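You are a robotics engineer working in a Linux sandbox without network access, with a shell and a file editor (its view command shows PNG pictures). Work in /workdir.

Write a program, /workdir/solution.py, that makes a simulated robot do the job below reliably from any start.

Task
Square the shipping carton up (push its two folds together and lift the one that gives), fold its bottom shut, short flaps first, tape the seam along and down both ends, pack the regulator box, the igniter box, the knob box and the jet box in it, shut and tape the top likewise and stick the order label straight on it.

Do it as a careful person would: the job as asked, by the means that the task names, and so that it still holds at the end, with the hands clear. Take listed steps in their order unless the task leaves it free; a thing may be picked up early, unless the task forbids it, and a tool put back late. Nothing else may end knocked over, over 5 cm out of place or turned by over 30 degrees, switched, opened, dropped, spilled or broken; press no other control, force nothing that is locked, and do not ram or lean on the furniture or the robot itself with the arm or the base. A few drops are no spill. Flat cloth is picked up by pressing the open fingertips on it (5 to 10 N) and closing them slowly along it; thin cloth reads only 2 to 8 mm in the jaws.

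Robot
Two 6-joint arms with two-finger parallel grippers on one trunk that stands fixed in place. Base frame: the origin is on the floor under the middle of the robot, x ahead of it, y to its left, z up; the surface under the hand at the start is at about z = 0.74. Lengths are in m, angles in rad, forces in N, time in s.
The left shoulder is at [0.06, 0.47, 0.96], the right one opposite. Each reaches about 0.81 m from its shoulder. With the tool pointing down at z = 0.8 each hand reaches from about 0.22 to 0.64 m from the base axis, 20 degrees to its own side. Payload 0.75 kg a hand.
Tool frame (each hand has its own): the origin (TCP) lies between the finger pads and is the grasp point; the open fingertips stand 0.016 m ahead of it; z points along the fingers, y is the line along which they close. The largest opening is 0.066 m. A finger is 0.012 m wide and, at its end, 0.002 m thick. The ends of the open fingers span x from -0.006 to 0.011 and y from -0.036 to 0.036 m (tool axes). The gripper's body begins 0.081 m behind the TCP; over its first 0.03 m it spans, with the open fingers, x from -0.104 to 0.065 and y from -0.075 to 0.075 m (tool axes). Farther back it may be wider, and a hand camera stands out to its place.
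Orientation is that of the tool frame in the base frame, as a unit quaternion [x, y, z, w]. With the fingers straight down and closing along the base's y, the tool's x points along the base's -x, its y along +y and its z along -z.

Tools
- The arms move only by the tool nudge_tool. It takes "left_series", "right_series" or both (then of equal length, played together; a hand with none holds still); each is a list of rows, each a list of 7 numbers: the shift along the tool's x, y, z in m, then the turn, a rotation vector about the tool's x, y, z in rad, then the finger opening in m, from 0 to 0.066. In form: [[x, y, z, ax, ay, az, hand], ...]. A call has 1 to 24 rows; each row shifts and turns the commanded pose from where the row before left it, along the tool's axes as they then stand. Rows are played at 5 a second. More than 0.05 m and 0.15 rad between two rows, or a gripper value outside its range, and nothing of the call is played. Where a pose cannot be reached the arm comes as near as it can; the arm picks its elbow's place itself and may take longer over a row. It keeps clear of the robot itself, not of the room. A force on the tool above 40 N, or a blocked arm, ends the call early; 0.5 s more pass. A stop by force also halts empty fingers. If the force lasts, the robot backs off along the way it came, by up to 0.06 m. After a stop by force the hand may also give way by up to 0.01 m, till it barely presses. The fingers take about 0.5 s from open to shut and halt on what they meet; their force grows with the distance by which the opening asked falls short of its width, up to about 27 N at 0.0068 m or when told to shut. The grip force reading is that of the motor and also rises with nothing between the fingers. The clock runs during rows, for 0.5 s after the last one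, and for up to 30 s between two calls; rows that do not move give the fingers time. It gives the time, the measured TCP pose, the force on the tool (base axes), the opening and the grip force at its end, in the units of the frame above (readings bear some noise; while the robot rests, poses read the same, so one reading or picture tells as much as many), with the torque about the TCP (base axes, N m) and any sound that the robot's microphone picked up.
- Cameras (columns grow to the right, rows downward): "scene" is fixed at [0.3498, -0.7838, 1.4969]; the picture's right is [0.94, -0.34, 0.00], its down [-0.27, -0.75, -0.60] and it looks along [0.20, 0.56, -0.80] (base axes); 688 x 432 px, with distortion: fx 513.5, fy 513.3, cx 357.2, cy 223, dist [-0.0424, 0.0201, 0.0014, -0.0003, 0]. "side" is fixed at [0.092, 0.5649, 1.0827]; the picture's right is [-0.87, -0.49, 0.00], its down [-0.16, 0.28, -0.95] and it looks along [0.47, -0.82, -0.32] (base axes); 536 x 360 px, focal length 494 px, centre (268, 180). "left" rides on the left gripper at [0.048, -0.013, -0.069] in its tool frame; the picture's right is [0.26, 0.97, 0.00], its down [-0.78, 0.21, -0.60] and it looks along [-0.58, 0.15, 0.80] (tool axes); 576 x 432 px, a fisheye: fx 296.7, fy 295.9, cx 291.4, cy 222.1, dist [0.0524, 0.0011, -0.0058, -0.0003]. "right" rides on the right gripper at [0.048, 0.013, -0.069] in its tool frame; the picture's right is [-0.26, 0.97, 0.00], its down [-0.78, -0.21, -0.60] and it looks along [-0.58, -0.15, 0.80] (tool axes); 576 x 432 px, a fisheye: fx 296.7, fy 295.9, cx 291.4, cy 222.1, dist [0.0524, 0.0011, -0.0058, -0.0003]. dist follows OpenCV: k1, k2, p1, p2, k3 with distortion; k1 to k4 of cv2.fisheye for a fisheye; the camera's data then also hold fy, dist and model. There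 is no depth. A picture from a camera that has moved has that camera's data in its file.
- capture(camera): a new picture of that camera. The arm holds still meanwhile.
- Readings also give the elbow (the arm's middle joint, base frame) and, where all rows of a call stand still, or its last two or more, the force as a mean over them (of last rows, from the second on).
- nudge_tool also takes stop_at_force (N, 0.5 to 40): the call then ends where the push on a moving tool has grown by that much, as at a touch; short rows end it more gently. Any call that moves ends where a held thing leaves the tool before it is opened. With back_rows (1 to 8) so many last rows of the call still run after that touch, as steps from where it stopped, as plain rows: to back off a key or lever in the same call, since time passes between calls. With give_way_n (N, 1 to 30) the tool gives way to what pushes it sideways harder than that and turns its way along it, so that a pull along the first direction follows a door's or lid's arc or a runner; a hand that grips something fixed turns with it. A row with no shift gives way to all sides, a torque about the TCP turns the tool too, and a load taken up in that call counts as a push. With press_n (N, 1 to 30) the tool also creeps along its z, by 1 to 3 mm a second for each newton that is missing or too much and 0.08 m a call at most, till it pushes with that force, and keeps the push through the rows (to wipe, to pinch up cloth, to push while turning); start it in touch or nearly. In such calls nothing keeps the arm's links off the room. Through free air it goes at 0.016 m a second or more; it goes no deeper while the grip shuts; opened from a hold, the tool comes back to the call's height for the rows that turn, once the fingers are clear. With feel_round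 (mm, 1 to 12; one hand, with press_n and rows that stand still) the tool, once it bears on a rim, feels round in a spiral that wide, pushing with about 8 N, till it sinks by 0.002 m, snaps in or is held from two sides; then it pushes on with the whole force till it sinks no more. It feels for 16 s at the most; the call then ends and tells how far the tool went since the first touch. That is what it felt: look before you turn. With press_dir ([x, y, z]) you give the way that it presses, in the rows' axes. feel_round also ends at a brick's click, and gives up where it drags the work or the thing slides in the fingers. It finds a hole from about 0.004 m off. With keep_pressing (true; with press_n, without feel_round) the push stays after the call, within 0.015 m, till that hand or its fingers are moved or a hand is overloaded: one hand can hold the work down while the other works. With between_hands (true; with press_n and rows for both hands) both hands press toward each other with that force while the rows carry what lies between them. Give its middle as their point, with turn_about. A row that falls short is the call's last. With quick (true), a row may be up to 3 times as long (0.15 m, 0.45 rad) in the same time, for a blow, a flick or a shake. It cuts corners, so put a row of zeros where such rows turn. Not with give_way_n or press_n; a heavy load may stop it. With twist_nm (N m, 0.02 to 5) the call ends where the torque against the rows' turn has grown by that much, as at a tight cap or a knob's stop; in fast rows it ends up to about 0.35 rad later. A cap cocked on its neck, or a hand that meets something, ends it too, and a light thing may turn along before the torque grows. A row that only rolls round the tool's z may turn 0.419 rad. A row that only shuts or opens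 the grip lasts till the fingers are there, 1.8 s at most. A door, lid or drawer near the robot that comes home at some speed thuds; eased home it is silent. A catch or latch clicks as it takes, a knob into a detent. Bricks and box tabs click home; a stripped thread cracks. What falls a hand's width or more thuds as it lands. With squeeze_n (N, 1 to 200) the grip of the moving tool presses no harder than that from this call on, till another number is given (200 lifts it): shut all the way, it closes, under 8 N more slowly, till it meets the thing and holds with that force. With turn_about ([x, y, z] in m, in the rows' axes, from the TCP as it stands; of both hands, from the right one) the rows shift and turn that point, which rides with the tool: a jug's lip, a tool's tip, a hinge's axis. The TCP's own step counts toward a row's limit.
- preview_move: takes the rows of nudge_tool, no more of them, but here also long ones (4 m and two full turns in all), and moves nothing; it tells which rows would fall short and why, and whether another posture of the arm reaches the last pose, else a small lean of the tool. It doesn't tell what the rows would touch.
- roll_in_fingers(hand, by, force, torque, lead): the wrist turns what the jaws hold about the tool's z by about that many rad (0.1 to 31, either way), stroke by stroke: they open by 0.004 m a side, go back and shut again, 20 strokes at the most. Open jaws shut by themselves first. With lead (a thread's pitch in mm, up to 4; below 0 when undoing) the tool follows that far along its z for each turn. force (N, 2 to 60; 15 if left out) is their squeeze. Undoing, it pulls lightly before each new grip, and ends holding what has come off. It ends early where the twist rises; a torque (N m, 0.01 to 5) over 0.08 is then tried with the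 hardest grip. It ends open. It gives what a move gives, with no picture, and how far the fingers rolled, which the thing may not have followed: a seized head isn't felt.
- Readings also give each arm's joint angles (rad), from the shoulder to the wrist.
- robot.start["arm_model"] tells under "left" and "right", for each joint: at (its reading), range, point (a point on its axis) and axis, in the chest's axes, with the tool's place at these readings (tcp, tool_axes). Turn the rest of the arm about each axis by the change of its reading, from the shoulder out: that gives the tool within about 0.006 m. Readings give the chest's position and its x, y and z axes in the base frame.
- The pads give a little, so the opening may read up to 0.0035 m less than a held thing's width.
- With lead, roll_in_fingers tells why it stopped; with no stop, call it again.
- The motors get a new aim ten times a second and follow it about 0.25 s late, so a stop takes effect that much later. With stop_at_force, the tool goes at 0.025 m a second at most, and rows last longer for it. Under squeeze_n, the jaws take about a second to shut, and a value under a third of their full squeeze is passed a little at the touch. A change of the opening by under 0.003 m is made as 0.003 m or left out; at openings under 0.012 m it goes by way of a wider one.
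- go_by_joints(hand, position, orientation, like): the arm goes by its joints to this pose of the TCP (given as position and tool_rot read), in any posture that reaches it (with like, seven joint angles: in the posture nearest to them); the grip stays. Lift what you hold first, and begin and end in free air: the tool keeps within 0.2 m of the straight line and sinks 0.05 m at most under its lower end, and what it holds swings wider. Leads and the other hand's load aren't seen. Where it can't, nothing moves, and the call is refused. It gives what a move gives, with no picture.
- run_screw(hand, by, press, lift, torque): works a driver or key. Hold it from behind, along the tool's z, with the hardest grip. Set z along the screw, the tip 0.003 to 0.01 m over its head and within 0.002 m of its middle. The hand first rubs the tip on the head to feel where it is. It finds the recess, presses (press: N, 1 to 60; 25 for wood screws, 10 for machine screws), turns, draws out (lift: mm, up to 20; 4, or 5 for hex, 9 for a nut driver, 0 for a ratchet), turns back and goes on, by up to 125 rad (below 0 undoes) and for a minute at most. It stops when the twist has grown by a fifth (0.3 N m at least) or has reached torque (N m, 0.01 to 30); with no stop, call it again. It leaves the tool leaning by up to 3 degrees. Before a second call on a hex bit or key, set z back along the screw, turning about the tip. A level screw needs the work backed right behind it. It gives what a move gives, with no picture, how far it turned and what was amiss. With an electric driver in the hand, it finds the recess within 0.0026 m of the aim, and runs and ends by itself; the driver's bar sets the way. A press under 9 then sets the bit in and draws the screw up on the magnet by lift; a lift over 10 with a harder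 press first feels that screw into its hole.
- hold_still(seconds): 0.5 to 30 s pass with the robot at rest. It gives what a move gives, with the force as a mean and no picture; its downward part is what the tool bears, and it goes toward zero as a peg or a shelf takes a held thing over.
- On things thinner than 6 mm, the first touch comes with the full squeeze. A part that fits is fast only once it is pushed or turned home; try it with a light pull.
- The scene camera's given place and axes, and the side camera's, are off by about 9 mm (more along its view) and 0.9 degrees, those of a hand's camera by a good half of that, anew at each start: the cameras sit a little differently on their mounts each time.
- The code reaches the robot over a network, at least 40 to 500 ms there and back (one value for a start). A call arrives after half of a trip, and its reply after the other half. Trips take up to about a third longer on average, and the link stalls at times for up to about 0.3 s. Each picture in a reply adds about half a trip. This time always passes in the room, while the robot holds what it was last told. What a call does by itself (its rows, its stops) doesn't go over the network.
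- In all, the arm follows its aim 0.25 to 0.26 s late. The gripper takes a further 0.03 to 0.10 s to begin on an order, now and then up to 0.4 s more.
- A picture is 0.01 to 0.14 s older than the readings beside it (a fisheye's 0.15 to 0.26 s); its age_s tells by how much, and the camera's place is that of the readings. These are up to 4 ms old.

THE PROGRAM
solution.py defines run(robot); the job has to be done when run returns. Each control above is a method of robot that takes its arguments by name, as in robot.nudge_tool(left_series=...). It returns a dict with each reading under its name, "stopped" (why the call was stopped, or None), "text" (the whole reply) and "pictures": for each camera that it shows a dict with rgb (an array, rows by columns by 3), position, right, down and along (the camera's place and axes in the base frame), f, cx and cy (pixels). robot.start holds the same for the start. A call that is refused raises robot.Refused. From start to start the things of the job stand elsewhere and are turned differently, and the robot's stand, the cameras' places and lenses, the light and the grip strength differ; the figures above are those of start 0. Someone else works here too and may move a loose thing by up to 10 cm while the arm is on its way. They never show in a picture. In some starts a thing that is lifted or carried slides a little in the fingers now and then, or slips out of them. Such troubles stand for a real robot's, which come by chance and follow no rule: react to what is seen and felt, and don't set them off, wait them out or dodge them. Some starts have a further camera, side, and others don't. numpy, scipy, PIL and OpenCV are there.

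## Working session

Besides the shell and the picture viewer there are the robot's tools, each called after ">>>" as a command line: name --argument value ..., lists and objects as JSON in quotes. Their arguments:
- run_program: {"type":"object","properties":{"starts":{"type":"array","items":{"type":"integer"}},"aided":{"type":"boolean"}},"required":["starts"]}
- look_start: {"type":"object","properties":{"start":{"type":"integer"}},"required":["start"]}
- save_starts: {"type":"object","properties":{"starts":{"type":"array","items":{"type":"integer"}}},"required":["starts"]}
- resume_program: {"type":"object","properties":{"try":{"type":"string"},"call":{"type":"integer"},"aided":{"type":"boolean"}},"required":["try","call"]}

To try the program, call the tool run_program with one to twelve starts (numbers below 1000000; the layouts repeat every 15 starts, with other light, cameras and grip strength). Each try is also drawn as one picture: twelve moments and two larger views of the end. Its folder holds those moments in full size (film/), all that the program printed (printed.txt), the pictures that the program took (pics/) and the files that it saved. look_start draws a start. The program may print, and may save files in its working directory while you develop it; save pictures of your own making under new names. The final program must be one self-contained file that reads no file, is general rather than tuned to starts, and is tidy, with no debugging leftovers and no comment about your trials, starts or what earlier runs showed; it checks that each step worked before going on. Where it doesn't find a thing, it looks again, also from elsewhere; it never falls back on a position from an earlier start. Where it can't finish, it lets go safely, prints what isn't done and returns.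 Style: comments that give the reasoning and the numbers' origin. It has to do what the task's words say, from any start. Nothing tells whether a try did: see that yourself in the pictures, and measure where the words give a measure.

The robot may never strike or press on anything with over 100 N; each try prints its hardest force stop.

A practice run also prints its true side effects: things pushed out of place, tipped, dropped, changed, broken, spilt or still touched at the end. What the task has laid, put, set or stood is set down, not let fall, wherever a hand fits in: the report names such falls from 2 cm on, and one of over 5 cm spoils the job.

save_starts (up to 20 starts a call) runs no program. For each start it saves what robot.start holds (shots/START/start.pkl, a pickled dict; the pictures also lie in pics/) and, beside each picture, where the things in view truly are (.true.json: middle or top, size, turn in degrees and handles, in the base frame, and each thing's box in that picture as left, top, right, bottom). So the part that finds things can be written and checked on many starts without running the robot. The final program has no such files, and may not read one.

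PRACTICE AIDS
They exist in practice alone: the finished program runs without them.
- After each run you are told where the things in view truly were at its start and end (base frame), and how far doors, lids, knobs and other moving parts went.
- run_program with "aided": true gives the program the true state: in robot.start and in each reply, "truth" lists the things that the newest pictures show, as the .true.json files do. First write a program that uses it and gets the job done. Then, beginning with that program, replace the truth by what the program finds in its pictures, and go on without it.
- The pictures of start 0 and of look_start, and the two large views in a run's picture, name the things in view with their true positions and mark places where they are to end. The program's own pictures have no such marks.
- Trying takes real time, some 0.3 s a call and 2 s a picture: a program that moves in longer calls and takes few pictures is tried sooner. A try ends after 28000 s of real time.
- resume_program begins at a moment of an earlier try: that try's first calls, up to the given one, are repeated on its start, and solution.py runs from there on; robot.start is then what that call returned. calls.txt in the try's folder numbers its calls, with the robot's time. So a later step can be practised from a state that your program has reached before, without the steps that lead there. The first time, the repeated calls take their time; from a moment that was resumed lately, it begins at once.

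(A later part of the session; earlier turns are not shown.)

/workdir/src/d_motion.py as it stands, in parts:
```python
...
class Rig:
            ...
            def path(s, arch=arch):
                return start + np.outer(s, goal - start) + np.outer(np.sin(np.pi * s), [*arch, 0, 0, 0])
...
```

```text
truly, at the start (base frame, m): shipping carton middle [0.454, -0.134, 0.742], turned -90.0 degrees; regulator box middle [0.306, 0.097, 0.759], turned -164.0 degrees; shipping carton inside top [0.409, -0.134, 0.828], turned -90.0 degrees; igniter box middle [0.399, 0.242, 0.755], turned -28.0 degrees; knob box middle [0.455, 0.037, 0.759], turned 141.0 degrees; jet box middle [0.523, 0.246, 0.753], turned -146.0 degrees; order label middle [0.574, 0.142, 0.815], turned -90.0 degrees; shipping carton left bottom flap middle [0.364, -0.098, 0.749], turned to 0.0 degrees (shut 90.0, open 0.0); shipping carton front bottom flap middle [0.36, -0.134, 0.742], turned to 0.0 degrees (shut 90.0, open 0.0); shipping carton left wall middle [0.454, -0.098, 0.749], turned to 2.0 degrees (shut 90.0, open 0.0); shipping carton back bottom flap middle [0.36, -0.303, 0.752], turned to 0.0 degrees (shut 90.0, open 0.0); shipping carton left top flap middle [0.544, -0.098, 0.749], turned to 0.0 degrees (shut 90.0, open 0.0); shipping carton right bottom flap middle [0.364, -0.339, 0.745], turned to -0.0 degrees (shut 90.0, open 0.0); shipping carton back wall middle [0.454, -0.303, 0.752], turned to 178.0 degrees (shut 90.0, open 0.0); label feeder middle [0.6, 0.141, 0.777], turned -90.0 degrees; shipping carton front top flap middle [0.548, -0.134, 0.742], turned to 0.0 degrees (shut 90.0, open 0.0)
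truly, at the end (base frame, m): shipping carton middle [0.446, -0.013, 0.792], turned -37.0 degrees; regulator box middle [0.45, -0.12, 0.766], turned 53.0 degrees; shipping carton inside top [0.394, -0.082, 0.748], turned -37.0 degrees; igniter box middle [0.446, -0.122, 0.8], turned 53.0 degrees; knob box middle [0.389, -0.074, 0.764], turned -127.0 degrees; jet box middle [0.39, -0.08, 0.796], turned 143.0 degrees; order label middle [0.422, -0.049, 0.845], turned -127.0 degrees; rack post middle [0.489, 0.493, 0.806], turned -90.0 degrees; rack post middle [0.489, 0.443, 0.806], turned -90.0 degrees; brass thumb nut middle [0.36, 0.493, 0.761], turned -90.0 degrees; brass thumb nut middle [0.416, 0.493, 0.761], turned -90.0 degrees; brass thumb nut middle [0.304, 0.493, 0.761], turned -90.0 degrees; short burner tube middle [0.39, 0.564, 0.749], turned -89.0 degrees; parts board middle [0.399, 0.469, 0.753], turned -90.0 degrees
truly, parts that move: shipping carton left bottom flap turns from 90 (shut) to 0 (open) degrees: 0 at the start, -0.2 to 154.7 on the way, 89.7 at the end; shipping carton front bottom flap turns from 90 (shut) to 0 (open) degrees: 0 at the start, -2.6 to 90.3 on the way, 90 at the end; shipping carton left wall turns from 90 (shut) to 0 (open) degrees: 2 at the start, 2 to 135 on the way, 88 at the end; shipping carton back bottom flap turns from 90 (shut) to 0 (open) degrees: 0 at the start, -1.5 to 90.3 on the way, 90 at the end; shipping carton left top flap turns from 90 (shut) to 0 (open) degrees: 0 at the start, 0 to 157.4 on the way, 90 at the end; shipping carton right bottom flap turns from 90 (shut) to 0 (open) degrees: -0 at the start, -0 to 156.2 on the way, 89.7 at the end; shipping carton back wall turns from 90 (shut) to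 0 (open) degrees: 178 at the start, 45 to 178 on the way, 92 at the end; shipping carton front top flap turns from 90 (shut) to 0 (open) degrees: 0 at the start, -54.3 to 90.3 on the way, 90.3 at the end
Mishap in 'square the carton': the fold does not give
Mishap in 'square the carton': the fold does not give
Mishap in 'square the carton': the fold does not give

start 1099: the program ran to its end; ended at 1312 s after 605 calls; force stops 0; side effects: none; picture: runs/148_start1099/film.png
truly, at the start (base frame, m): shipping carton middle [0.504, -0.134, 0.742], turned -90.0 degrees; regulator box middle [0.425, 0.059, 0.759], turned 41.0 degrees; shipping carton inside top [0.459, -0.134, 0.828], turned -90.0 degrees; igniter box middle [0.354, 0.223, 0.755], turned -17.0 degrees; knob box middle [0.532, 0.149, 0.759], turned 177.0 degrees; jet box middle [0.513, 0.256, 0.753], turned 31.0 degrees; order label middle [0.624, 0.142, 0.815], turned -90.0 degrees; short burner tube middle [0.44, 0.624, 0.749], turned -90.0 degrees; short burner tube middle [0.44, 0.564, 0.749], turned -89.0 degrees; brass thumb nut middle [0.354, 0.493, 0.761], turned -90.0 degrees; brass thumb nut middle [0.41, 0.493, 0.761], turned -90.0 degrees; brass thumb nut middle [0.466, 0.493, 0.761], turned -90.0 degrees; shipping carton left bottom flap middle [0.414, -0.098, 0.749], turned to 0.0 degrees (shut 90.0, open 0.0); shipping carton front bottom flap middle [0.41, -0.134, 0.742], turned to 0.0 degrees (shut 90.0, open 0.0); rack post middle [0.539, 0.493, 0.806], turned -90.0 degrees; parts board middle [0.449, 0.469, 0.753], turned -90.0 degrees
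truly, at the end (base frame, m): shipping carton middle [0.436, -0.014, 0.792], turned -40.0 degrees; regulator box middle [0.434, -0.121, 0.766], turned -129.0 degrees; shipping carton inside top [0.381, -0.08, 0.748], turned -40.0 degrees; igniter box middle [0.434, -0.12, 0.8], turned 49.0 degrees; knob box middle [0.373, -0.072, 0.764], turned 140.0 degrees; jet box middle [0.383, -0.079, 0.796], turned -39.0 degrees; order label middle [0.408, -0.044, 0.845], turned -131.0 degrees; rack post middle [0.539, 0.493, 0.806], turned -90.0 degrees; brass thumb nut middle [0.354, 0.493, 0.761], turned -90.0 degrees; rack post middle [0.539, 0.443, 0.806], turned -90.0 degrees; brass thumb nut middle [0.41, 0.493, 0.761], turned -90.0 degrees; brass thumb nut middle [0.466, 0.493, 0.761], turned -90.0 degrees
truly, parts that move: shipping carton left bottom flap turns from 90 (shut) to 0 (open) degrees: 0 at the start, 0 to 151 on the way, 89.7 at the end; shipping carton front bottom flap turns from 90 (shut) to 0 (open) degrees: 0 at the start, -1.7 to 90.3 on the way, 90 at the end; shipping carton back bottom flap turns from 90 (shut) to 0 (open) degrees: 0 at the start, -1.5 to 90.4 on the way, 90 at the end; shipping carton left wall turns from 90 (shut) to 0 (open) degrees: 2 at the start, 2 to 135 on the way, 87.9 at the end; shipping carton right bottom flap turns from 90 (shut) to 0 (open) degrees: -0 at the start, -0 to 170.1 on the way, 89.7 at the end; shipping carton back wall turns from 90 (shut) to 0 (open) degrees: 178 at the start, 45 to 178 on the way, 92.1 at the end; shipping carton right wall turns from 90 (shut) to 0 (open) degrees: 2 at the start, 2 to 135 on the way, 87.9 at the end; shipping carton back top flap turns from 90 (shut) to 0 (open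) degrees: 0 at the start, -51.6 to 90.3 on the way, 89.7 at the end
```

```bash
cd /workdir; ls runs/148_start1090/pics | tail -12; ls runs/148_start1090/film; python3 - <<'E'
import cv2,glob,numpy as np,os
ims=[]
for d in sorted(glob.glob('runs/148_*')):
    im=cv2.imread(d+'/film.png')[600:,:640]
    im=cv2.resize(im[130:380,180:560],None,fx=0.85,fy=0.85); cv2.putText(im,d[-4:],(4,16),0,0.55,(255,255,255),2); ims.append(im)
cv2.imwrite('/tmp/m.png',np.vstack([np.hstack(ims[i:i+4]) for i in range(0,12,4)]))
E
grep -n -i "stop\|force" runs/148_start1090/calls.txt | head; head -5 runs/148_start1090/calls.txt | cut -c1-200
```

```text
813_left.json
813_left.png
845_left.json
845_left.png
848_right.json
848_right.png
851_left.json
851_left.png
854_right.json
854_right.png
857_right.json
857_right.png
00_0s.png
01_54s.png
02_89s.png
03_162s.png
04_278s.png
05_418s.png
06_660s.png
07_868s.png
08_1073s.png
09_1326s.png
10_1552s.png
11_1855s.png
1 1.2 s hold_still
2 5.0 s nudge_tool
3 9.1 s nudge_tool
4 10.4 s hold_still
5 10.8 s capture
```

View /tmp/m.png

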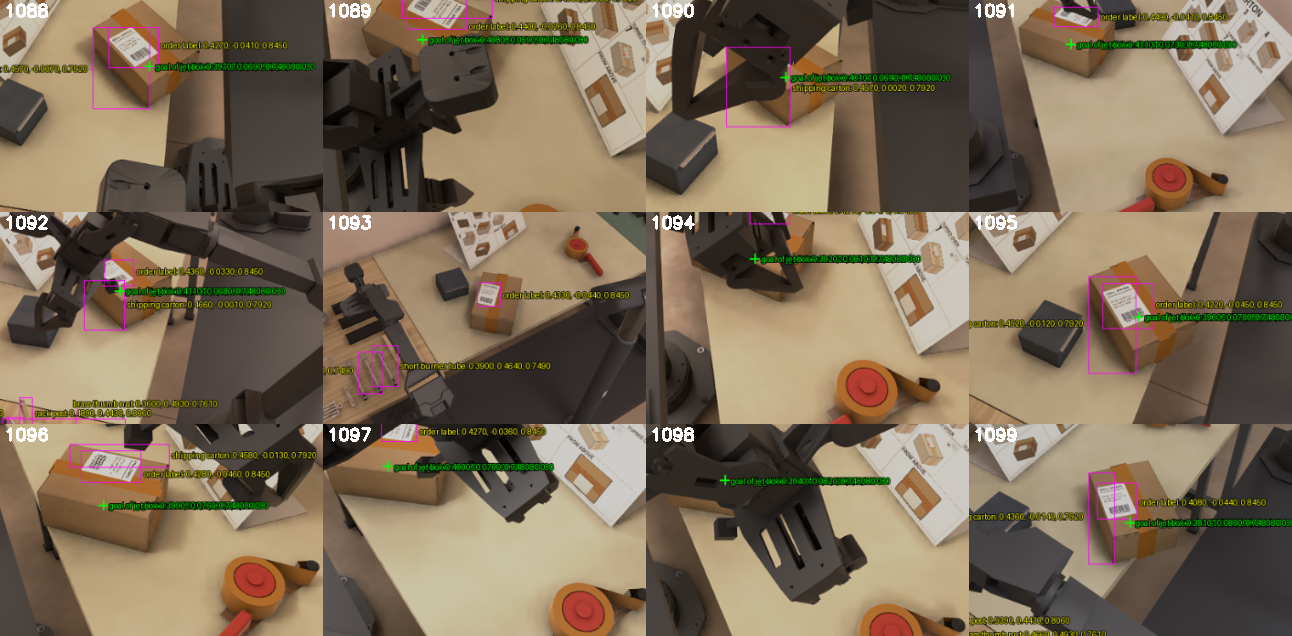

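```bash
cd /workdir && cat > dev/endviews.py <<'E'
import cv2,glob,numpy as np,os,sys
ims=[]
for d in sorted(glob.glob('/workdir/runs/%s_*'%sys.argv[1])):
    fs=sorted(glob.glob(d+'/pics/*_left.png')+glob.glob(d+'/pics/*_right.png'),key=lambda f:int(os.path.basename(f).split('_')[0]))
    k=max(i for i,f in enumerate(fs) if 'left' in f)
    pair=[cv2.resize(cv2.imread(f)[:300,60:520],None,fx=0.46,fy=0.46,interpolation=cv2.INTER_AREA) for f in fs[k-2:k]]
    im=np.hstack(pair); cv2.putText(im,d[-4:],(4,16),0,0.55,(255,255,255),2); ims.append(im)
while len(ims)%3: ims.append(ims[0]*0)
cv2.imwrite('/tmp/m.png',np.vstack([np.hstack(ims[i:i+3]) for i in range(0,len(ims),3)]))
E
python3 dev/endviews.py 148
```

```text
(no output)
```

View /tmp/m.png

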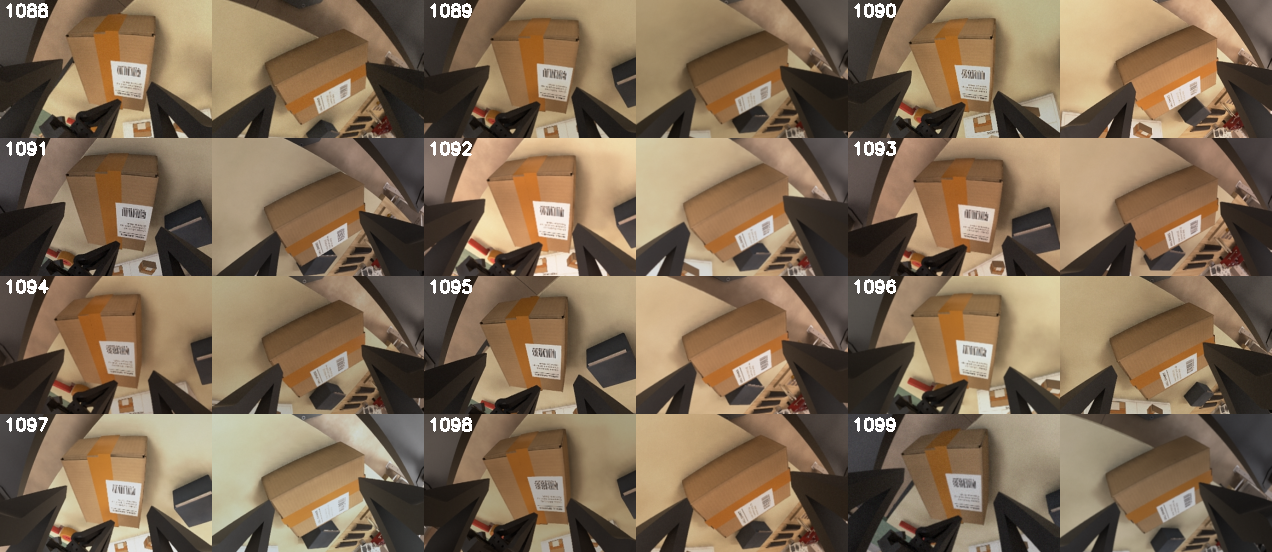

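```bash
cd /workdir && dev/cfg None 14
```

```text
(no output)
```

>>> run_program --starts '[1090,1092,1098]'

```text
start 1090: the program ran to its end; ended at 1184 s after 524 calls; force stops 0; side effects: none; picture: runs/149_start1090/film.png
truly, at the start (base frame, m): shipping carton middle [0.448, -0.143, 0.742], turned -92.0 degrees; regulator box middle [0.369, 0.103, 0.759], turned -36.0 degrees; shipping carton inside top [0.403, -0.141, 0.828], turned -92.0 degrees; igniter box middle [0.41, 0.286, 0.755], turned -32.0 degrees; knob box middle [0.475, 0.046, 0.759], turned 136.0 degrees; jet box middle [0.562, 0.074, 0.753], turned 86.0 degrees; order label middle [0.537, 0.233, 0.815], turned -107.0 degrees; shipping carton left bottom flap middle [0.359, -0.105, 0.749], turned to 0.0 degrees (shut 90.0, open 0.0); shipping carton front bottom flap middle [0.354, -0.14, 0.742], turned to 0.0 degrees (shut 90.0, open 0.0); shipping carton left wall middle [0.449, -0.108, 0.749], turned to 2.0 degrees (shut 90.0, open 0.0); shipping carton back bottom flap middle [0.348, -0.309, 0.752], turned to 0.0 degrees (shut 90.0, open 0.0); shipping carton back wall middle [0.442, -0.313, 0.752], turned to 178.0 degrees (shut 90.0, open 0.0); shipping carton left top flap middle [0.539, -0.111, 0.749], turned to 0.0 degrees (shut 90.0, open 0.0); shipping carton right bottom flap middle [0.351, -0.345, 0.745], turned to -0.0 degrees (shut 90.0, open 0.0); shipping carton front top flap middle [0.542, -0.146, 0.742], turned to 0.0 degrees (shut 90.0, open 0.0); label feeder middle [0.562, 0.226, 0.777], turned -107.0 degrees
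truly, at the end (base frame, m): shipping carton middle [0.447, -0.012, 0.792], turned -37.0 degrees; regulator box middle [0.449, -0.122, 0.766], turned 53.0 degrees; shipping carton inside top [0.395, -0.081, 0.748], turned -37.0 degrees; igniter box middle [0.451, -0.125, 0.8], turned -127.0 degrees; knob box middle [0.385, -0.075, 0.764], turned 143.0 degrees; jet box middle [0.389, -0.08, 0.796], turned 142.0 degrees; order label middle [0.537, 0.233, 0.815], turned -107.0 degrees; rack post middle [0.489, 0.493, 0.806], turned -90.0 degrees; rack post middle [0.489, 0.443, 0.806], turned -90.0 degrees; brass thumb nut middle [0.36, 0.493, 0.761], turned -90.0 degrees; brass thumb nut middle [0.416, 0.493, 0.761], turned -90.0 degrees; brass thumb nut middle [0.304, 0.493, 0.761], turned -90.0 degrees; red tape gun middle [0.475, -0.51, 0.769], turned 0.0 degrees
truly, parts that move: shipping carton left bottom flap turns from 90 (shut) to 0 (open) degrees: 0 at the start, 0 to 157.6 on the way, 89.7 at the end; shipping carton front bottom flap turns from 90 (shut) to 0 (open) degrees: 0 at the start, -2.7 to 90.4 on the way, 90 at the end; shipping carton left wall turns from 90 (shut) to 0 (open) degrees: 2 at the start, 2 to 135 on the way, 87.7 at the end; shipping carton back bottom flap turns from 90 (shut) to 0 (open) degrees: 0 at the start, -1.8 to 90.4 on the way, 90 at the end; shipping carton back wall turns from 90 (shut) to 0 (open) degrees: 178 at the start, 45 to 178 on the way, 92.3 at the end; shipping carton left top flap turns from 90 (shut) to 0 (open) degrees: 0 at the start, 0 to 0 on the way, 0 at the end; shipping carton right bottom flap turns from 90 (shut) to 0 (open) degrees: -0 at the start, -0 to 157.1 on the way, 89.7 at the end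; shipping carton front top flap turns from 90 (shut) to 0 (open) degrees: 0 at the start, -52 to 1.4 on the way, -24.8 at the end

start 1092: the program ran to its end; ended at 1625 s after 728 calls; force stops 0; side effects: none; picture: runs/149_start1092/film.png
truly, at the start (base frame, m): shipping carton middle [0.383, -0.103, 0.742], turned -81.0 degrees; regulator box middle [0.384, 0.077, 0.759], turned -101.0 degrees; shipping carton inside top [0.339, -0.11, 0.828], turned -81.0 degrees; igniter box middle [0.414, 0.276, 0.755], turned -82.0 degrees; knob box middle [0.55, 0.029, 0.759], turned 5.0 degrees; jet box middle [0.409, 0.191, 0.753], turned -116.0 degrees; order label middle [0.572, 0.134, 0.815], turned -88.0 degrees; shipping carton left bottom flap middle [0.289, -0.082, 0.749], turned to 0.0 degrees (shut 90.0, open 0.0); shipping carton front bottom flap middle [0.29, -0.118, 0.742], turned to 0.0 degrees (shut 90.0, open 0.0); shipping carton left wall middle [0.377, -0.068, 0.749], turned to 2.0 degrees (shut 90.0, open 0.0); shipping carton back bottom flap middle [0.318, -0.285, 0.752], turned to 0.0 degrees (shut 90.0, open 0.0); shipping carton left top flap middle [0.466, -0.054, 0.749], turned to 0.0 degrees (shut 90.0, open 0.0); label feeder middle [0.598, 0.135, 0.777], turned -88.0 degrees; shipping carton front top flap middle [0.476, -0.088, 0.742], turned to 0.0 degrees (shut 90.0, open 0.0); shipping carton back wall middle [0.41, -0.27, 0.752], turned to 178.0 degrees (shut 90.0, open 0.0); shipping carton right bottom flap middle [0.327, -0.319, 0.745], turned to -0.0 degrees (shut 90.0, open 0.0)
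truly, at the end (base frame, m): shipping carton middle [0.445, -0.01, 0.792], turned -37.0 degrees; regulator box middle [0.448, -0.123, 0.766], turned 54.0 degrees; shipping carton inside top [0.394, -0.08, 0.748], turned -37.0 degrees; igniter box middle [0.448, -0.121, 0.8], turned -127.0 degrees; knob box middle [0.385, -0.076, 0.764], turned -37.0 degrees; jet box middle [0.39, -0.083, 0.796], turned -36.0 degrees; order label middle [0.572, 0.134, 0.815], turned -88.0 degrees; rack post middle [0.489, 0.493, 0.806], turned -90.0 degrees; rack post middle [0.489, 0.443, 0.806], turned -90.0 degrees; brass thumb nut middle [0.36, 0.493, 0.761], turned -90.0 degrees; brass thumb nut middle [0.416, 0.493, 0.761], turned -90.0 degrees; brass thumb nut middle [0.304, 0.493, 0.761], turned -90.0 degrees
truly, parts that move: shipping carton left bottom flap turns from 90 (shut) to 0 (open) degrees: 0 at the start, 0 to 153.1 on the way, 89.7 at the end; shipping carton front bottom flap turns from 90 (shut) to 0 (open) degrees: 0 at the start, -2.5 to 90.3 on the way, 90 at the end; shipping carton left wall turns from 90 (shut) to 0 (open) degrees: 2 at the start, 2 to 135 on the way, 87.7 at the end; shipping carton back bottom flap turns from 90 (shut) to 0 (open) degrees: 0 at the start, -0.2 to 90.3 on the way, 90 at the end; shipping carton left top flap turns from 90 (shut) to 0 (open) degrees: 0 at the start, 0 to 0 on the way, -0 at the end; shipping carton front top flap turns from 90 (shut) to 0 (open) degrees: 0 at the start, -54.7 to 1.4 on the way, -26.4 at the end; shipping carton back wall turns from 90 (shut) to 0 (open) degrees: 178 at the start, 45 to 178 on the way, 92.3 at the end; shipping carton right bottom flap turns from 90 (shut) to 0 (open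) degrees: -0 at the start, -0 to 160.2 on the way, 89.7 at the end
Mishap in 'pack the knob box': the knob box is not to be seen
again: pack the knob box
Mishap in 'pack the knob box': the knob box is not to be seen
again: pack the knob box
Mishap in 'pack the knob box': the knob box is not to be seen
again: pack the knob box
Mishap in 'pack the knob box': the knob box is not to be seen
again: pack the knob box
Mishap in 'pack the knob box': the knob box is not to be seen
again: pack the knob box
Mishap in 'pack the knob box': the knob box is not to be seen
again: pack the knob box
Mishap in 'pack the knob box': the knob box is not to be seen
again: pack the knob box

start 1098: the program ran to its end; ended at 1079 s after 486 calls; force stops 0; side effects: none; picture: runs/149_start1098/film.png
truly, at the start (base frame, m): shipping carton middle [0.454, -0.134, 0.742], turned -90.0 degrees; regulator box middle [0.306, 0.097, 0.759], turned -164.0 degrees; shipping carton inside top [0.409, -0.134, 0.828], turned -90.0 degrees; igniter box middle [0.399, 0.242, 0.755], turned -28.0 degrees; knob box middle [0.455, 0.037, 0.759], turned 141.0 degrees; jet box middle [0.523, 0.246, 0.753], turned -146.0 degrees; order label middle [0.574, 0.142, 0.815], turned -90.0 degrees; shipping carton left bottom flap middle [0.364, -0.098, 0.749], turned to 0.0 degrees (shut 90.0, open 0.0); shipping carton front bottom flap middle [0.36, -0.134, 0.742], turned to 0.0 degrees (shut 90.0, open 0.0); shipping carton left wall middle [0.454, -0.098, 0.749], turned to 2.0 degrees (shut 90.0, open 0.0); shipping carton back bottom flap middle [0.36, -0.303, 0.752], turned to 0.0 degrees (shut 90.0, open 0.0); shipping carton left top flap middle [0.544, -0.098, 0.749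], turned to 0.0 degrees (shut 90.0, open 0.0); shipping carton right bottom flap middle [0.364, -0.339, 0.745], turned to -0.0 degrees (shut 90.0, open 0.0); shipping carton back wall middle [0.454, -0.303, 0.752], turned to 178.0 degrees (shut 90.0, open 0.0); label feeder middle [0.6, 0.141, 0.777], turned -90.0 degrees; shipping carton front top flap middle [0.548, -0.134, 0.742], turned to 0.0 degrees (shut 90.0, open 0.0)
truly, at the end (base frame, m): shipping carton middle [0.449, -0.013, 0.792], turned -37.0 degrees; regulator box middle [0.455, -0.122, 0.766], turned 54.0 degrees; shipping carton inside top [0.397, -0.082, 0.748], turned -37.0 degrees; igniter box middle [0.453, -0.125, 0.8], turned 53.0 degrees; knob box middle [0.385, -0.073, 0.765], turned -128.0 degrees; jet box middle [0.395, -0.081, 0.796], turned -37.0 degrees; order label middle [0.574, 0.141, 0.815], turned -90.0 degrees; rack post middle [0.489, 0.493, 0.806], turned -90.0 degrees; rack post middle [0.489, 0.443, 0.806], turned -90.0 degrees; brass thumb nut middle [0.36, 0.493, 0.761], turned -90.0 degrees; brass thumb nut middle [0.416, 0.493, 0.761], turned -90.0 degrees; brass thumb nut middle [0.304, 0.493, 0.761], turned -90.0 degrees
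truly, parts that move: shipping carton left bottom flap turns from 90 (shut) to 0 (open) degrees: 0 at the start, 0 to 156.6 on the way, 89.7 at the end; shipping carton front bottom flap turns from 90 (shut) to 0 (open) degrees: 0 at the start, -2.5 to 90.3 on the way, 90 at the end; shipping carton left wall turns from 90 (shut) to 0 (open) degrees: 2 at the start, 2 to 135 on the way, 87.7 at the end; shipping carton back bottom flap turns from 90 (shut) to 0 (open) degrees: 0 at the start, -1.2 to 90.3 on the way, 90 at the end; shipping carton left top flap turns from 90 (shut) to 0 (open) degrees: 0 at the start, 0 to 0 on the way, 0 at the end; shipping carton right bottom flap turns from 90 (shut) to 0 (open) degrees: -0 at the start, -0 to 158.6 on the way, 89.7 at the end; shipping carton back wall turns from 90 (shut) to 0 (open) degrees: 178 at the start, 45 to 178 on the way, 92.3 at the end; shipping carton front top flap turns from 90 (shut) to 0 (open) degrees: 0 at the start, -54.2 to 1.3 on the way, -26.1 at the end
```

```bash
cd /workdir && cp dev/final_148.py solution.py && wc -l solution.py && ls dev && cat dev/cfg dev/strip dev/lg dev/sum
```

```text
2466 solution.py
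L.py
all.py
ar.py
aside.py
build
cal1.pkl
cal1.py
cal2.py
cal3.py
cal4.py
cal5.py
cam0.py
cfg
crop
drop1.py
e1.py
e10.py
e11.py
e12.py
e13.py
e14.py
e15.py
e16.py
e17.py
e18.py
e19.py
e2.py
e20.py
e21.py
e22.py
e23.py
e24.py
e25.py
e26.py
e27.py
e28.py
e29.py
e3.py
e30.py
e31.py
e32.py
e33.py
e34.py
e3b.py
e3c.py
e4.py
e5.py
e6.py
e7.py
e8.py
e9.py
ed.py
edges.json
endviews.py
final_114.py
final_117.py
final_128.py
final_148.py
fl.py
fl2.py
fl3.py
gl
gla.py
gm1.py
gs.py
gun0.py
ih.py
lg
lib0.py
lib1.py
map1.py
mc.py
mc2.py
mc3.py
mk
mk2.py
mock.py
mont.py
pk1.py
pk2.py
pm
press.py
raw.py
s1.py
scan.py
sf.py
ss.py
steps0.py
stow0.py
strip
sum
sv.py
sv1.py
sv2.py
sw.py
top.py
tp.py
tr.py
truths.pk
vis0.py
vt.py
x1.py
x2.py
#!/bin/bash
# cfg RESUME LAST [extra files]
cd /workdir; echo "RESUME, LAST = $1, $2  #D" > /tmp/cfg.py; shift; shift; dev/build /tmp/cfg.py "$@"
#!/usr/bin/env python3
"""build the final solution.py: the sources without their debug lines"""
import glob,re,ast,collections,sys
lines=[l for f in sorted(glob.glob('/workdir/src/[a-y]_*.py')) for l in open(f).read().split('\n')[:-1]+['',''] if not l.rstrip().endswith('#D')]
s=re.sub(r'\n{4,}','\n\n\n','\n'.join(lines)).rstrip()+'\n'
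out=sys.argv[1] if len(sys.argv)>1 else '/workdir/solution.py'
open(out,'w').write(s)
tree=ast.parse(s); words=collections.Counter(re.findall(r'[A-Za-z_]\w*',re.sub(r'#.*|"""(?:.|\n)*?"""','',s)))
for n in ast.walk(tree):
    if isinstance(n,(ast.FunctionDef,ast.ClassDef)) and words[n.name]<2 and n.name not in('run',): print('unused',n.name)
    if isinstance(n,ast.Attribute) and isinstance(n.ctx,ast.Store) and words[n.attr]<2: print('unused attr',n.attr)
    if isinstance(n,ast.FunctionDef):
        st={x.id for x in ast.walk(n) if isinstance(x,ast.Name) and isinstance(x.ctx,ast.Store)}|{a.arg for a in n.args.args}
        ld={x.id for x in ast.walk(n) if isinstance(x,ast.Name) and isinstance(x.ctx,ast.Load)}
        for k in st-ld-{'_','self'}: print('unused local',n.name,k)
for n in tree.body:
    for x in ast.walk(n) if isinstance(n,ast.Assign) else ():
        if isinstance(x,ast.Name) and isinstance(x.ctx,ast.Store) and words[x.id]<2: print('unused const',x.id)
    if isinstance(n,(ast.Import,ast.ImportFrom)):
        for a in n.names:
            if words[a.asname or a.name]<2: print('unused import',a.name)
L=s.split('\n'); print(len(L),'lines;',sum(len(l)>120 for l in L),'over 120;',sum(len(l)>130 for l in L),'over 130; debug words:',re.findall(r'\blog\((?!rgb)|RESUME|truth|pickle|\.state\(|#D',s))
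#!/usr/bin/env python3
import sys,glob,re,os
d=os.environ.get('RUN') and sorted(glob.glob('/workdir/runs/'+os.environ['RUN']+'*'))[0] or sorted(glob.glob('/workdir/runs/*'))[-1]
calls=[(int(l.split()[0]),float(l.split()[1]),l.split()[3]) for l in open(d+'/calls.txt') if re.match(r'\d+ [\d.]+ s',l)]
for l in open(d+'/log.txt'):
    m=re.match(r'SAVED (\S+) clock ([\d.]+)',l)
    if m: l=f"SAVED {m[1]} {os.path.basename(d)} call {min((c for c in calls if c[2]!='capture'),key=lambda c:abs(c[1]-float(m[2])))[0]}"
    l=re.sub(r' +',' ',l.rstrip()).replace('[ ','[').replace(' ]',']').replace('. ',' ').replace('.]',']').replace('-0 ','0 ').replace('-0]','0]')
    if re.search(sys.argv[1] if len(sys.argv)>1 else '.',l): print(l[:int(sys.argv[2]) if len(sys.argv)>2 else 200])
#!/bin/bash
# sum RUN : mishaps of all starts of a run
cd /workdir; for d in runs/$1_*; do echo "== $d"; RUN=$(basename $d) dev/lg "STEP|MISHAP|AGAIN|TROUBLE|stroke|taped|askew|NO CHAIN|SAVED" 130 | awk '/^STEP/{s=$2; next} /^SAVED/{if($2!="gun")c=$2"@"$5; else g=$5; next} {print "[" s " from " c "] " $0}'; done
```

```bash
cd /workdir && ls src dev/src 2>/dev/null; cat $(ls -d src dev/src 2>/dev/null | head -1)/i_boxes.py
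```

```text
src:
a_head.py
b_vision.py
c_models.py
d_motion.py
e_survey.py
f_erect.py
g_flaps.py
h_tape.py
i_boxes.py
j_label.py
y_run.py
# ---------------------------------------------------------------- the boxes

# Two stacks on the seam's line, clear of the left short flap's swing (which comes within 0.04 of the middle).
# For each box: its place along the seam, the box below, and whether it lies across the seam.
PACKING = {"regulator box": (-0.065, None, 0), "igniter box": (-0.066, "regulator box", 0),
           "knob box": (0.014, None, 0), "jet box": (0.008, "knob box", 1)}


def box_grip(box, course, tilt, slide=0.0):
    """A grip on a box's upper 20 mm, as a tool pose in the box's own axes.
    The hand leans by 'tilt' toward its bulky side."""
    a = heading(course)
    point = Z * max(box.size[2] - 0.02, 0.01) + a * slide
    return tipped(point, frame(-Z * cos(tilt) - a * sin(tilt), left_of(a), a))


def breadth(box, closing):
    """How far apart the fingers, 12 mm wide, meet a box when they shut along a direction in its axes."""
    side = np.abs(closing[:2]).argmax()
    return (box.size[side] + 0.012 * abs(closing[1 - side])) / abs(closing[side])


def box_grips(box, skews=(0,)):
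    """All grips that leave 5 mm of the jaws' opening to spare, the plainest first."""
    tilts, slides = (0, 15, -15, 30, -30, 45, -45, -53), (0, 0.022, -0.022)
    grips = [(abs(tilt) / 60 + abs(slide) * 20 + abs(skew) / 10, box_grip(box, 90 * quarter + skew, tilt, slide))
             for quarter, skew, tilt, slide in product(range(4), skews, tilts, slides)
             if abs(slide) < box.size[quarter % 2] / 2 - 0.015]
    return [grip for _, grip in sorted(grips, key=lambda g: g[0]) if breadth(box, grip[1][:, 1]) < 0.061]


def holding(grip, pose, z=TABLE):
    """The hand's pose while it holds a box at a pose."""
    return level(pose, z) + turn(Z, pose[2]) @ grip[0], turn(Z, pose[2]) @ grip[1]


def way_to(grip, pose):
    """The hand's way down to a box on the table. It runs along the fingers, and so also under the label."""
    end = holding(grip, pose)
    return [offset(end, Z * 0.015, 0.085), offset(end, Z * 0.015), end]


def usable(arm, way, faces, least=0.008):
    """Whether the open hand can follow a way, with its wrist bent forward, and keeps clear of some faces."""
    return (arm.reaches(through(way, 0.03))
            and all(clearance(hand_balls(pose, OPEN), faces) > least for pose in through(way, 0.025)))


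def surroundings(rig, *skip):
    """Faces of all but the table top and the things to skip."""
    return rig.faces(*skip)[1:]


def packing_ways(rig, box, carton):
    """Grips for packing a box, each with the hand's way down into the carton, the roomiest first.
    The jaws shut across the seam, for the hand is narrow enough only that way."""
    along, below, across = PACKING[box.name]
    z = TABLE + 2 * CARD + ({**rig.things, **rig.packed}[below].size[2] if below else 0)
    found = []
    for half_turn, lean in product((0, 180), range(5, 41, 5)):
        grip = box_grip(box, 90 * across, lean * cos(half_turn))
        end = holding(grip, [*carton.at(along)[:2], carton.pose[2] + half_turn - 90 * across], z)
        # The way begins 25 mm above the tips of the flaps, nearer to the middle of the opening.
        way = [offset(end, level(-0.35 * along * carton.t, 0.955 - z)), offset(end, Z * 0.03), end]
        if rig.left.reaches(way):
            room = min(clearance(hand_balls(pose, OPEN)[:len(BODY)], carton.faces()) for pose in through(way))
            found.append((room, grip, way))
    found.sort(key=lambda entry: -entry[0])
    return [(grip, way) for room, grip, way in found if room > min(0.01, found[0][0] - 0.001)]


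def slide_in_hand(rig, arm, grip):
    """How far the held box lies from where the grip should have it, along the pads; None if it does not show there."""
    shot, axes = rig.look(arm), arm.pose[1] @ grip[1].T
    box, middle, along = copy.copy(arm.held), arm.pose[0] - axes @ grip[0], unit(left_of(arm.pose[1][:, 1]))
    box.z, slides = middle[2], np.arange(-0.054, 0.055, 0.002)   # So far out, the pads still get the longest box.
    poses = [np.append((middle + along * slide)[:2], bearing(axes[:, 0])) for slide in slides]
    pairs = [shot.straddle(box, 0.003, pose) for pose in poses]
    for _ in range(2):
        # Edges tell a small slide best and the whole patch a large one. The edges that run
        # along the pads fit at any slide, so a small one is preferred.
        edges = np.array([shot.contrast(box, points[None])[0] for points in pairs])
        scores = edges + shot.overlaps(box, poses) / 2 - 5 * np.abs(slides)
        log("   in hand", box.name, round(slides[scores.argmax()] * 1000), scores.max().round(2))  #D
        if scores.max() > 0.35:
            return along * slides[scores.argmax()]
        shot.brighten(0.5)   # The hand's own shadow takes up to 40 % of the light.
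    return None


def take_box(rig, arm, box, grip):
    rig.approach(arm, [(0, way_to(grip, box.pose), None)], OPEN)
    confirm(rig, arm, box)
    # The widest box leaves 5 mm on each side. A finger that lands on its top would tip it over as the jaws shut.
    for aside in (0, 0.004, -0.004):
        way = [offset(pose, pose[1][:, 1] * aside) for pose in way_to(grip, box.pose)]
        rig.go({arm: offset(way[1], back=0.018)}, exact=True)
        rig.follow({arm: through([arm.aim] + way[1:], 0.006)})
        if arm.pose[0][2] < way[2][0][2] + 0.008:
            break
        rig.shift({arm: Z * 0.02})
    else:
        raise Trouble(f"the fingers do not get round the {box.name}")
    closing, ends = grip[1][:, 1], (box.size[0] - box.size[1]) / 2
    rig.grasp(arm, box, box.size[np.abs(closing).argmax()] - 0.006, breadth(box, closing) + 0.004,
              [[*(grip[1].T @ ([x, 0, box.size[2] / 2] - grip[0])), 0.033] for x in (-ends, ends)])
    slide = slide_in_hand(rig, arm, grip)
    if slide is None or np.linalg.norm(slide) > 0.011:   # It may have been moved since the last look.
        raise Trouble(f"the {box.name} sits askew in the fingers")
    # Raised straight up, it passes over no neighbour. From under the label or a flap it leaves along the fingers.
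    upward, faces = through([way[2], offset(way[2], Z * 0.1)], 0.012), surroundings(rig, *loose_boxes(rig))
    hindered = any(clearance(hand_balls(pose, arm.gap, arm.load), faces) < 0.004 for pose in upward[2:])
    log("   lift", "slanted" if hindered or not arm.postures(upward, arm.aim_q) else "straight")  #D
    rig.follow({arm: through(way[::-1], 0.012) if hindered or not arm.postures(upward, arm.aim_q) else upward})


def put_box(rig, arm, grip, way):
    """Set the held box down at the end of a way, allowing for how it has slid in the fingers, and withdraw."""
    rig.approach(arm, [(0, way, None)], 0)
    rig.go({arm: way[0]}, exact=True)
    slide = slide_in_hand(rig, arm, grip)
    if slide is not None and np.linalg.norm(slide) > 0.005:   # Less is within the error of the measurement.
        way = way[:1] + [offset(pose, -slide) for pose in way[1:]]
    rig.go({arm: way[1]}, 0.012, exact=True)
    rig.go({arm: offset(way[2], -Z * 0.002)}, 0.004, [arm])
    rig.state(arm.held.name)  #D
    rig.release(arm, arm.gap + 0.016)
    rig.follow({arm: through(way[::-1], 0.012)})


def bring_box(rig, arm, box, grip, way):
    """Take a box to the end of a way. If that fails with the box in hand, it is put back where it lay."""
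    rig.rest(rig.other(arm))
    take_box(rig, arm, box, grip)
    try:
        put_box(rig, arm, grip, way)
    finally:
        if arm.held:
            put_box(rig, arm, grip, way_to(grip, box.pose))


def packable(rig, box, pose, ways, faces, least=0.005):
    """Of the packing ways, one whose grip the left hand can take on a box at a pose: that pose
    (a box looks alike from several sides), the grip and the way. None if there is none."""
    for (grip, way), spin in product(ways, range(0, 360, box.symmetry)):
        if usable(rig.left, way_to(grip, pose + [0, 0, spin]), faces, least):
            return pose + [0, 0, spin], grip, way
    return None


def new_place(rig, arm, box, near, good, away=0.0):
    """A move (arm, box, grip, pose) to the free spot nearest to 'near' that is good(box, pose)
    and at least 'away' from the present one. None if there is none."""
    faces = surroundings(rig, box)
    # The balls are larger than the fingers, so a box that is hemmed in may still be taken where they just touch.
    # At the end of its reach the hand has to lean straight away from its shoulder, however the box is turned.
    for least, skews in product((0.005, 0.001, -0.003), ((0,), (15, -15, 30, -30))):
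        grips = [grip for grip in box_grips(box, skews) if usable(arm, way_to(grip, box.pose), faces, least)]
        if grips:
            break
    xs, ys = np.arange(rig.front + 0.03, 0.63, 0.015), np.arange(-0.03, rig.edge - 0.02, 0.015)
    spots = np.array(list(product(xs, ys, range(0, 180, 30))))
    for pose in sorted(spots, key=lambda p: np.linalg.norm(p[:2] - near[:2])) if grips else ():
        foot = box.rim(pose)[0, :, ::3].reshape(-1, 3)
        on_table = foot[:, 0].min() > rig.front + 0.005 and foot[:, 1].max() < rig.edge - 0.005
        if (on_table and np.linalg.norm((pose - box.pose)[:2]) >= away
                and clearance(np.pad(foot + Z * 0.01, ((0, 0), (0, 1))), faces) > 0.016 and good(box, pose)):
            for grip, spin in product(grips, range(0, 360, box.symmetry)):
                if usable(arm, way_to(grip, pose + [0, 0, spin]), faces):
                    return arm, box, grip, pose + [0, 0, spin]
    return None


def move_box(rig, arm, box, grip, pose):
    log("park", box.name, arm.side, box.pose, "->", pose)  #D
    bring_box(rig, arm, box, grip, way_to(grip, pose))
    box.pose = pose
    confirm(rig, arm, box)


def loose_boxes(rig):
    return [rig.things[name] for name in PACKING if name in rig.things]


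def shove(rig, box, shots):
    """A box that shows its colour but fits no outline has fallen onto something and leans there.
    The shut fingers shove it some 5 cm on, to where there is most room, so that it drops flat."""
    points = grid(np.arange(*BOX_ZONE[:2], 0.005), np.arange(BOX_ZONE[2], rig.edge + 0.02, 0.005), TABLE + 0.03)
    votes = np.mean([sample(shot.colour(box.colour) * shot.lit, shot.pixels(points)) for shot in shots], axis=0)
    votes = cv2.GaussianBlur(votes, (0, 0), 4)
    log("   blob", votes.max().round(2), points.reshape(-1, 3)[votes.argmax()])  #D
    if votes.max() < 0.12:   # Even the smallest box, with its labels, fills a fifth of such a patch.
        raise Trouble(f"the {box.name} is not to be seen")
    spot, faces, options = points.reshape(-1, 3)[votes.argmax()], surroundings(rig, box), []
    outward = unit(level(spot - SHOULDER["left"]))
    # The fingers come down 2 cm beyond the end of the longest box: low, or just over a box that it may lean on.
    for course, height, lean, roll in product(range(0, 360, 30), (0.015, 0.038, 0.046), (0, 20, 40), range(0, 360, 90)):
        ahead, R = heading(course), frame(outward * sin(lean) - Z * cos(lean), turn(Z, roll) @ outward)
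        start, goal = tipped(level(spot - ahead * 0.065, TABLE + height), R), spot + ahead * 0.06
        way = [offset(start, Z * 0.08), start, offset(start, ahead * 0.085)]
        room = min(clearance(np.array([[*goal, 0]]), faces), goal[0] - rig.front, rig.edge - goal[1])
        if all(clearance(hand_balls(pose, 0), faces) > 0.002 for pose in through(way)):
            options.append((5 * height + lean / 200 - 30 * room, way, way))
    way = rig.approach(rig.left, options, 0)
    rig.follow({rig.left: through(way, 0.006)}, [rig.left])
    log("SHOVE", way[1][0], way[2][0])  #D


def review_boxes(rig):
    """Bring the boxes on the table up to date. One that has slipped may lie on another side.
    Their sides are much alike, so that is believed only if half an outline more (30 points) fits."""
    middle = np.mean([box.centre for box in loose_boxes(rig)], axis=0)
    shots = [rig.view(rig.left, middle + [-0.06, 0.05, 0.33], middle)]
    for box in loose_boxes(rig):
        was = box.pose.copy()
        if locate(shots, box) and np.linalg.norm((box.pose - was)[:2]) < 0.006 and refine(shots, box)[0] > 0.7:
            continue
        guesses, views = [Box(box.name, up) for up in range(3)], list(shots)
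        for eye in ([-0.16, -0.02, 0.26], [-0.02, 0.16, 0.26], [0, 0, 0.4]):
            views.append(rig.view(rig.left, box.centre + eye, box.centre))
            merits = [merit(find(views, guess, BOX_ZONE)) - 30 * (guess.size != box.size) for guess in guesses]
            log("   sides", box.name, np.round(merits))  #D
            if max(merits) > 0:
                rig.things[box.name] = guesses[np.argmax(merits)]
                break
        else:
            shove(rig, box, views)
            raise Trouble(f"the {box.name} did not lie flat")


def arrangement(rig, boxes, carton, keep_out):
    """Moves after which the boxes lie clear of some balls and can be packed in their order.
    Where the table is crowded, the nearest spots may lead to a dead end; then others are drawn by lot."""
    ways = {box: packing_ways(rig, box, carton) for box in boxes}
    start, lots = [box.pose for box in boxes], np.random.default_rng(0)

    def ready(box, pose, margin):
        faces = np.concatenate([surroundings(rig, rig.things["carton"], *boxes[:boxes.index(box) + 1]), carton.solid()])
        return (clearance(keep_out, box.faces(pose)) > margin
                and packable(rig, box, pose, ways[box], faces, 0.005 + margin))

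    def safe(box, pose):   # A box is set down up to 5 mm and 3 degrees amiss.
        return all(ready(box, pose + [0, 0, miss], 0.005) for miss in (0, -3, 3))

    def handy(box, pose):
        return usable(rig.left, way_to(box_grip(box, 0, 15), pose), surroundings(rig, box), 0.015)

    def moves(waiting, scatter):
        def near(box):
            return box.pose[:2] + lots.normal(0, scatter, 2)

        for box in waiting:
            yield new_place(rig, rig.left, box, near(box), safe)
        for box in waiting:   # What the left hand can hardly get at, the right one passes over.
            if not any(handy(box, box.pose + [0, 0, spin]) for spin in range(0, 360, box.symmetry)):
                yield new_place(rig, rig.right, box, box.pose, handy)
        for box in boxes:   # A box that is well placed may still be in another's way.
            if box not in waiting:
                yield new_place(rig, rig.left, box, near(box), safe, 0.06)

    for attempt in range(16):
        # The balls are larger than the fingers, so a box that is a hair too near may stay if nothing better is found.
        plan, margin = [], -0.006 * (attempt >= 4)
        for _ in range(8):
            order = lots.permutation(boxes) if attempt else boxes
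            waiting = [box for box in order if not ready(box, box.pose, margin)]
            move = waiting and next(filter(None, moves(waiting, 0.1 * (attempt > 0))), None)
            if not move:
                break
            plan.append(move)
            move[1].pose = move[3]
        for box, pose in zip(boxes, start):
            box.pose = pose
        log("arrangement", attempt, len(plan), len(waiting))  #D
        if not waiting:
            return plan
    raise Trouble("the boxes cannot be laid ready")


def clearing_moves(rig):
    """Moves for the boxes that lie where the carton (0.15 from middle to corner) or the hands will go."""
    place = squaring_place(rig)
    lean = squaring_lean(rig, place)
    rims = [flat_carton(pose).rim()[..., ::2, :] for pose in np.linspace(rig.things["carton"].pose, place, 4)]
    keep_out = np.vstack([[[*level(centre, TABLE + 0.02), 0.165] for centre in (PIVOT, packing_spot(rig))],
                          np.pad(np.reshape(rims, (-1, 3)), ((0, 0), (0, 1)), constant_values=0.015),
                          hand_balls(stop_pose(place, lean, 30, OPEN), OPEN) + [0, 0, 0, 0.012],
                          hand_balls(stop_pose(place, lean, 52, 0), 0) + [0, 0, 0, 0.012]])
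    carton = Carton(True, packing_spot(rig), COURSE, 90, (-22, 0, -22, 0))
    return arrangement(rig, loose_boxes(rig), carton, keep_out)


def make_room(rig):
    for move in clearing_moves(rig):
        move_box(rig, *move)


def has_room(rig):
    review_boxes(rig)
    return not clearing_moves(rig)


def pack(rig, name):
    """Pack a box, by the grip that leaves the hand most room. Boxes that were moved meanwhile are first laid ready."""
    box, carton = rig.things[name], rig.things["carton"]
    for move in arrangement(rig, loose_boxes(rig), carton, np.zeros((1, 4))):
        move_box(rig, *move)
    ways, faces = packing_ways(rig, box, carton), surroundings(rig, box)
    for least in (0.015, 0.008, 0.002, -0.002):
        how = packable(rig, box, box.pose, ways, faces, least)
        if how:
            box.pose, grip, way = how
            return bring_box(rig, rig.left, box, grip, way)
    raise Trouble(f"the {name} cannot be packed from where it lies")


def packed(rig, name):
    """Whether the box's colour shows inside the carton, on a fifth of the size of its top.
    Its labels take up to two thirds of that, and glare may hide the rest from one side."""
    box, (carton, _) = rig.things[name], examine(rig, rig.things["carton"])
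    inside = grid(np.arange(-0.11, 0.11, 0.002), np.arange(-0.075, 0.075, 0.002), 0) @ carton.axes.T + carton.centre
    for eye in ((0.04, 0.01, 0.2), (0.1, -0.02, 0.24)):
        shot = rig.view(rig.left, carton.at(*eye), carton.centre)
        area = (sample(shot.colour(box.colour), shot.pixels(inside)) > 0.5).sum() * 0.002**2
        log("packed", name, round(area / (box.size[0] * box.size[1]), 2))  #D
        if area > 0.2 * box.size[0] * box.size[1]:
            rig.packed[name] = rig.things.pop(name)
            return True
    review_boxes(rig)
    return False
```

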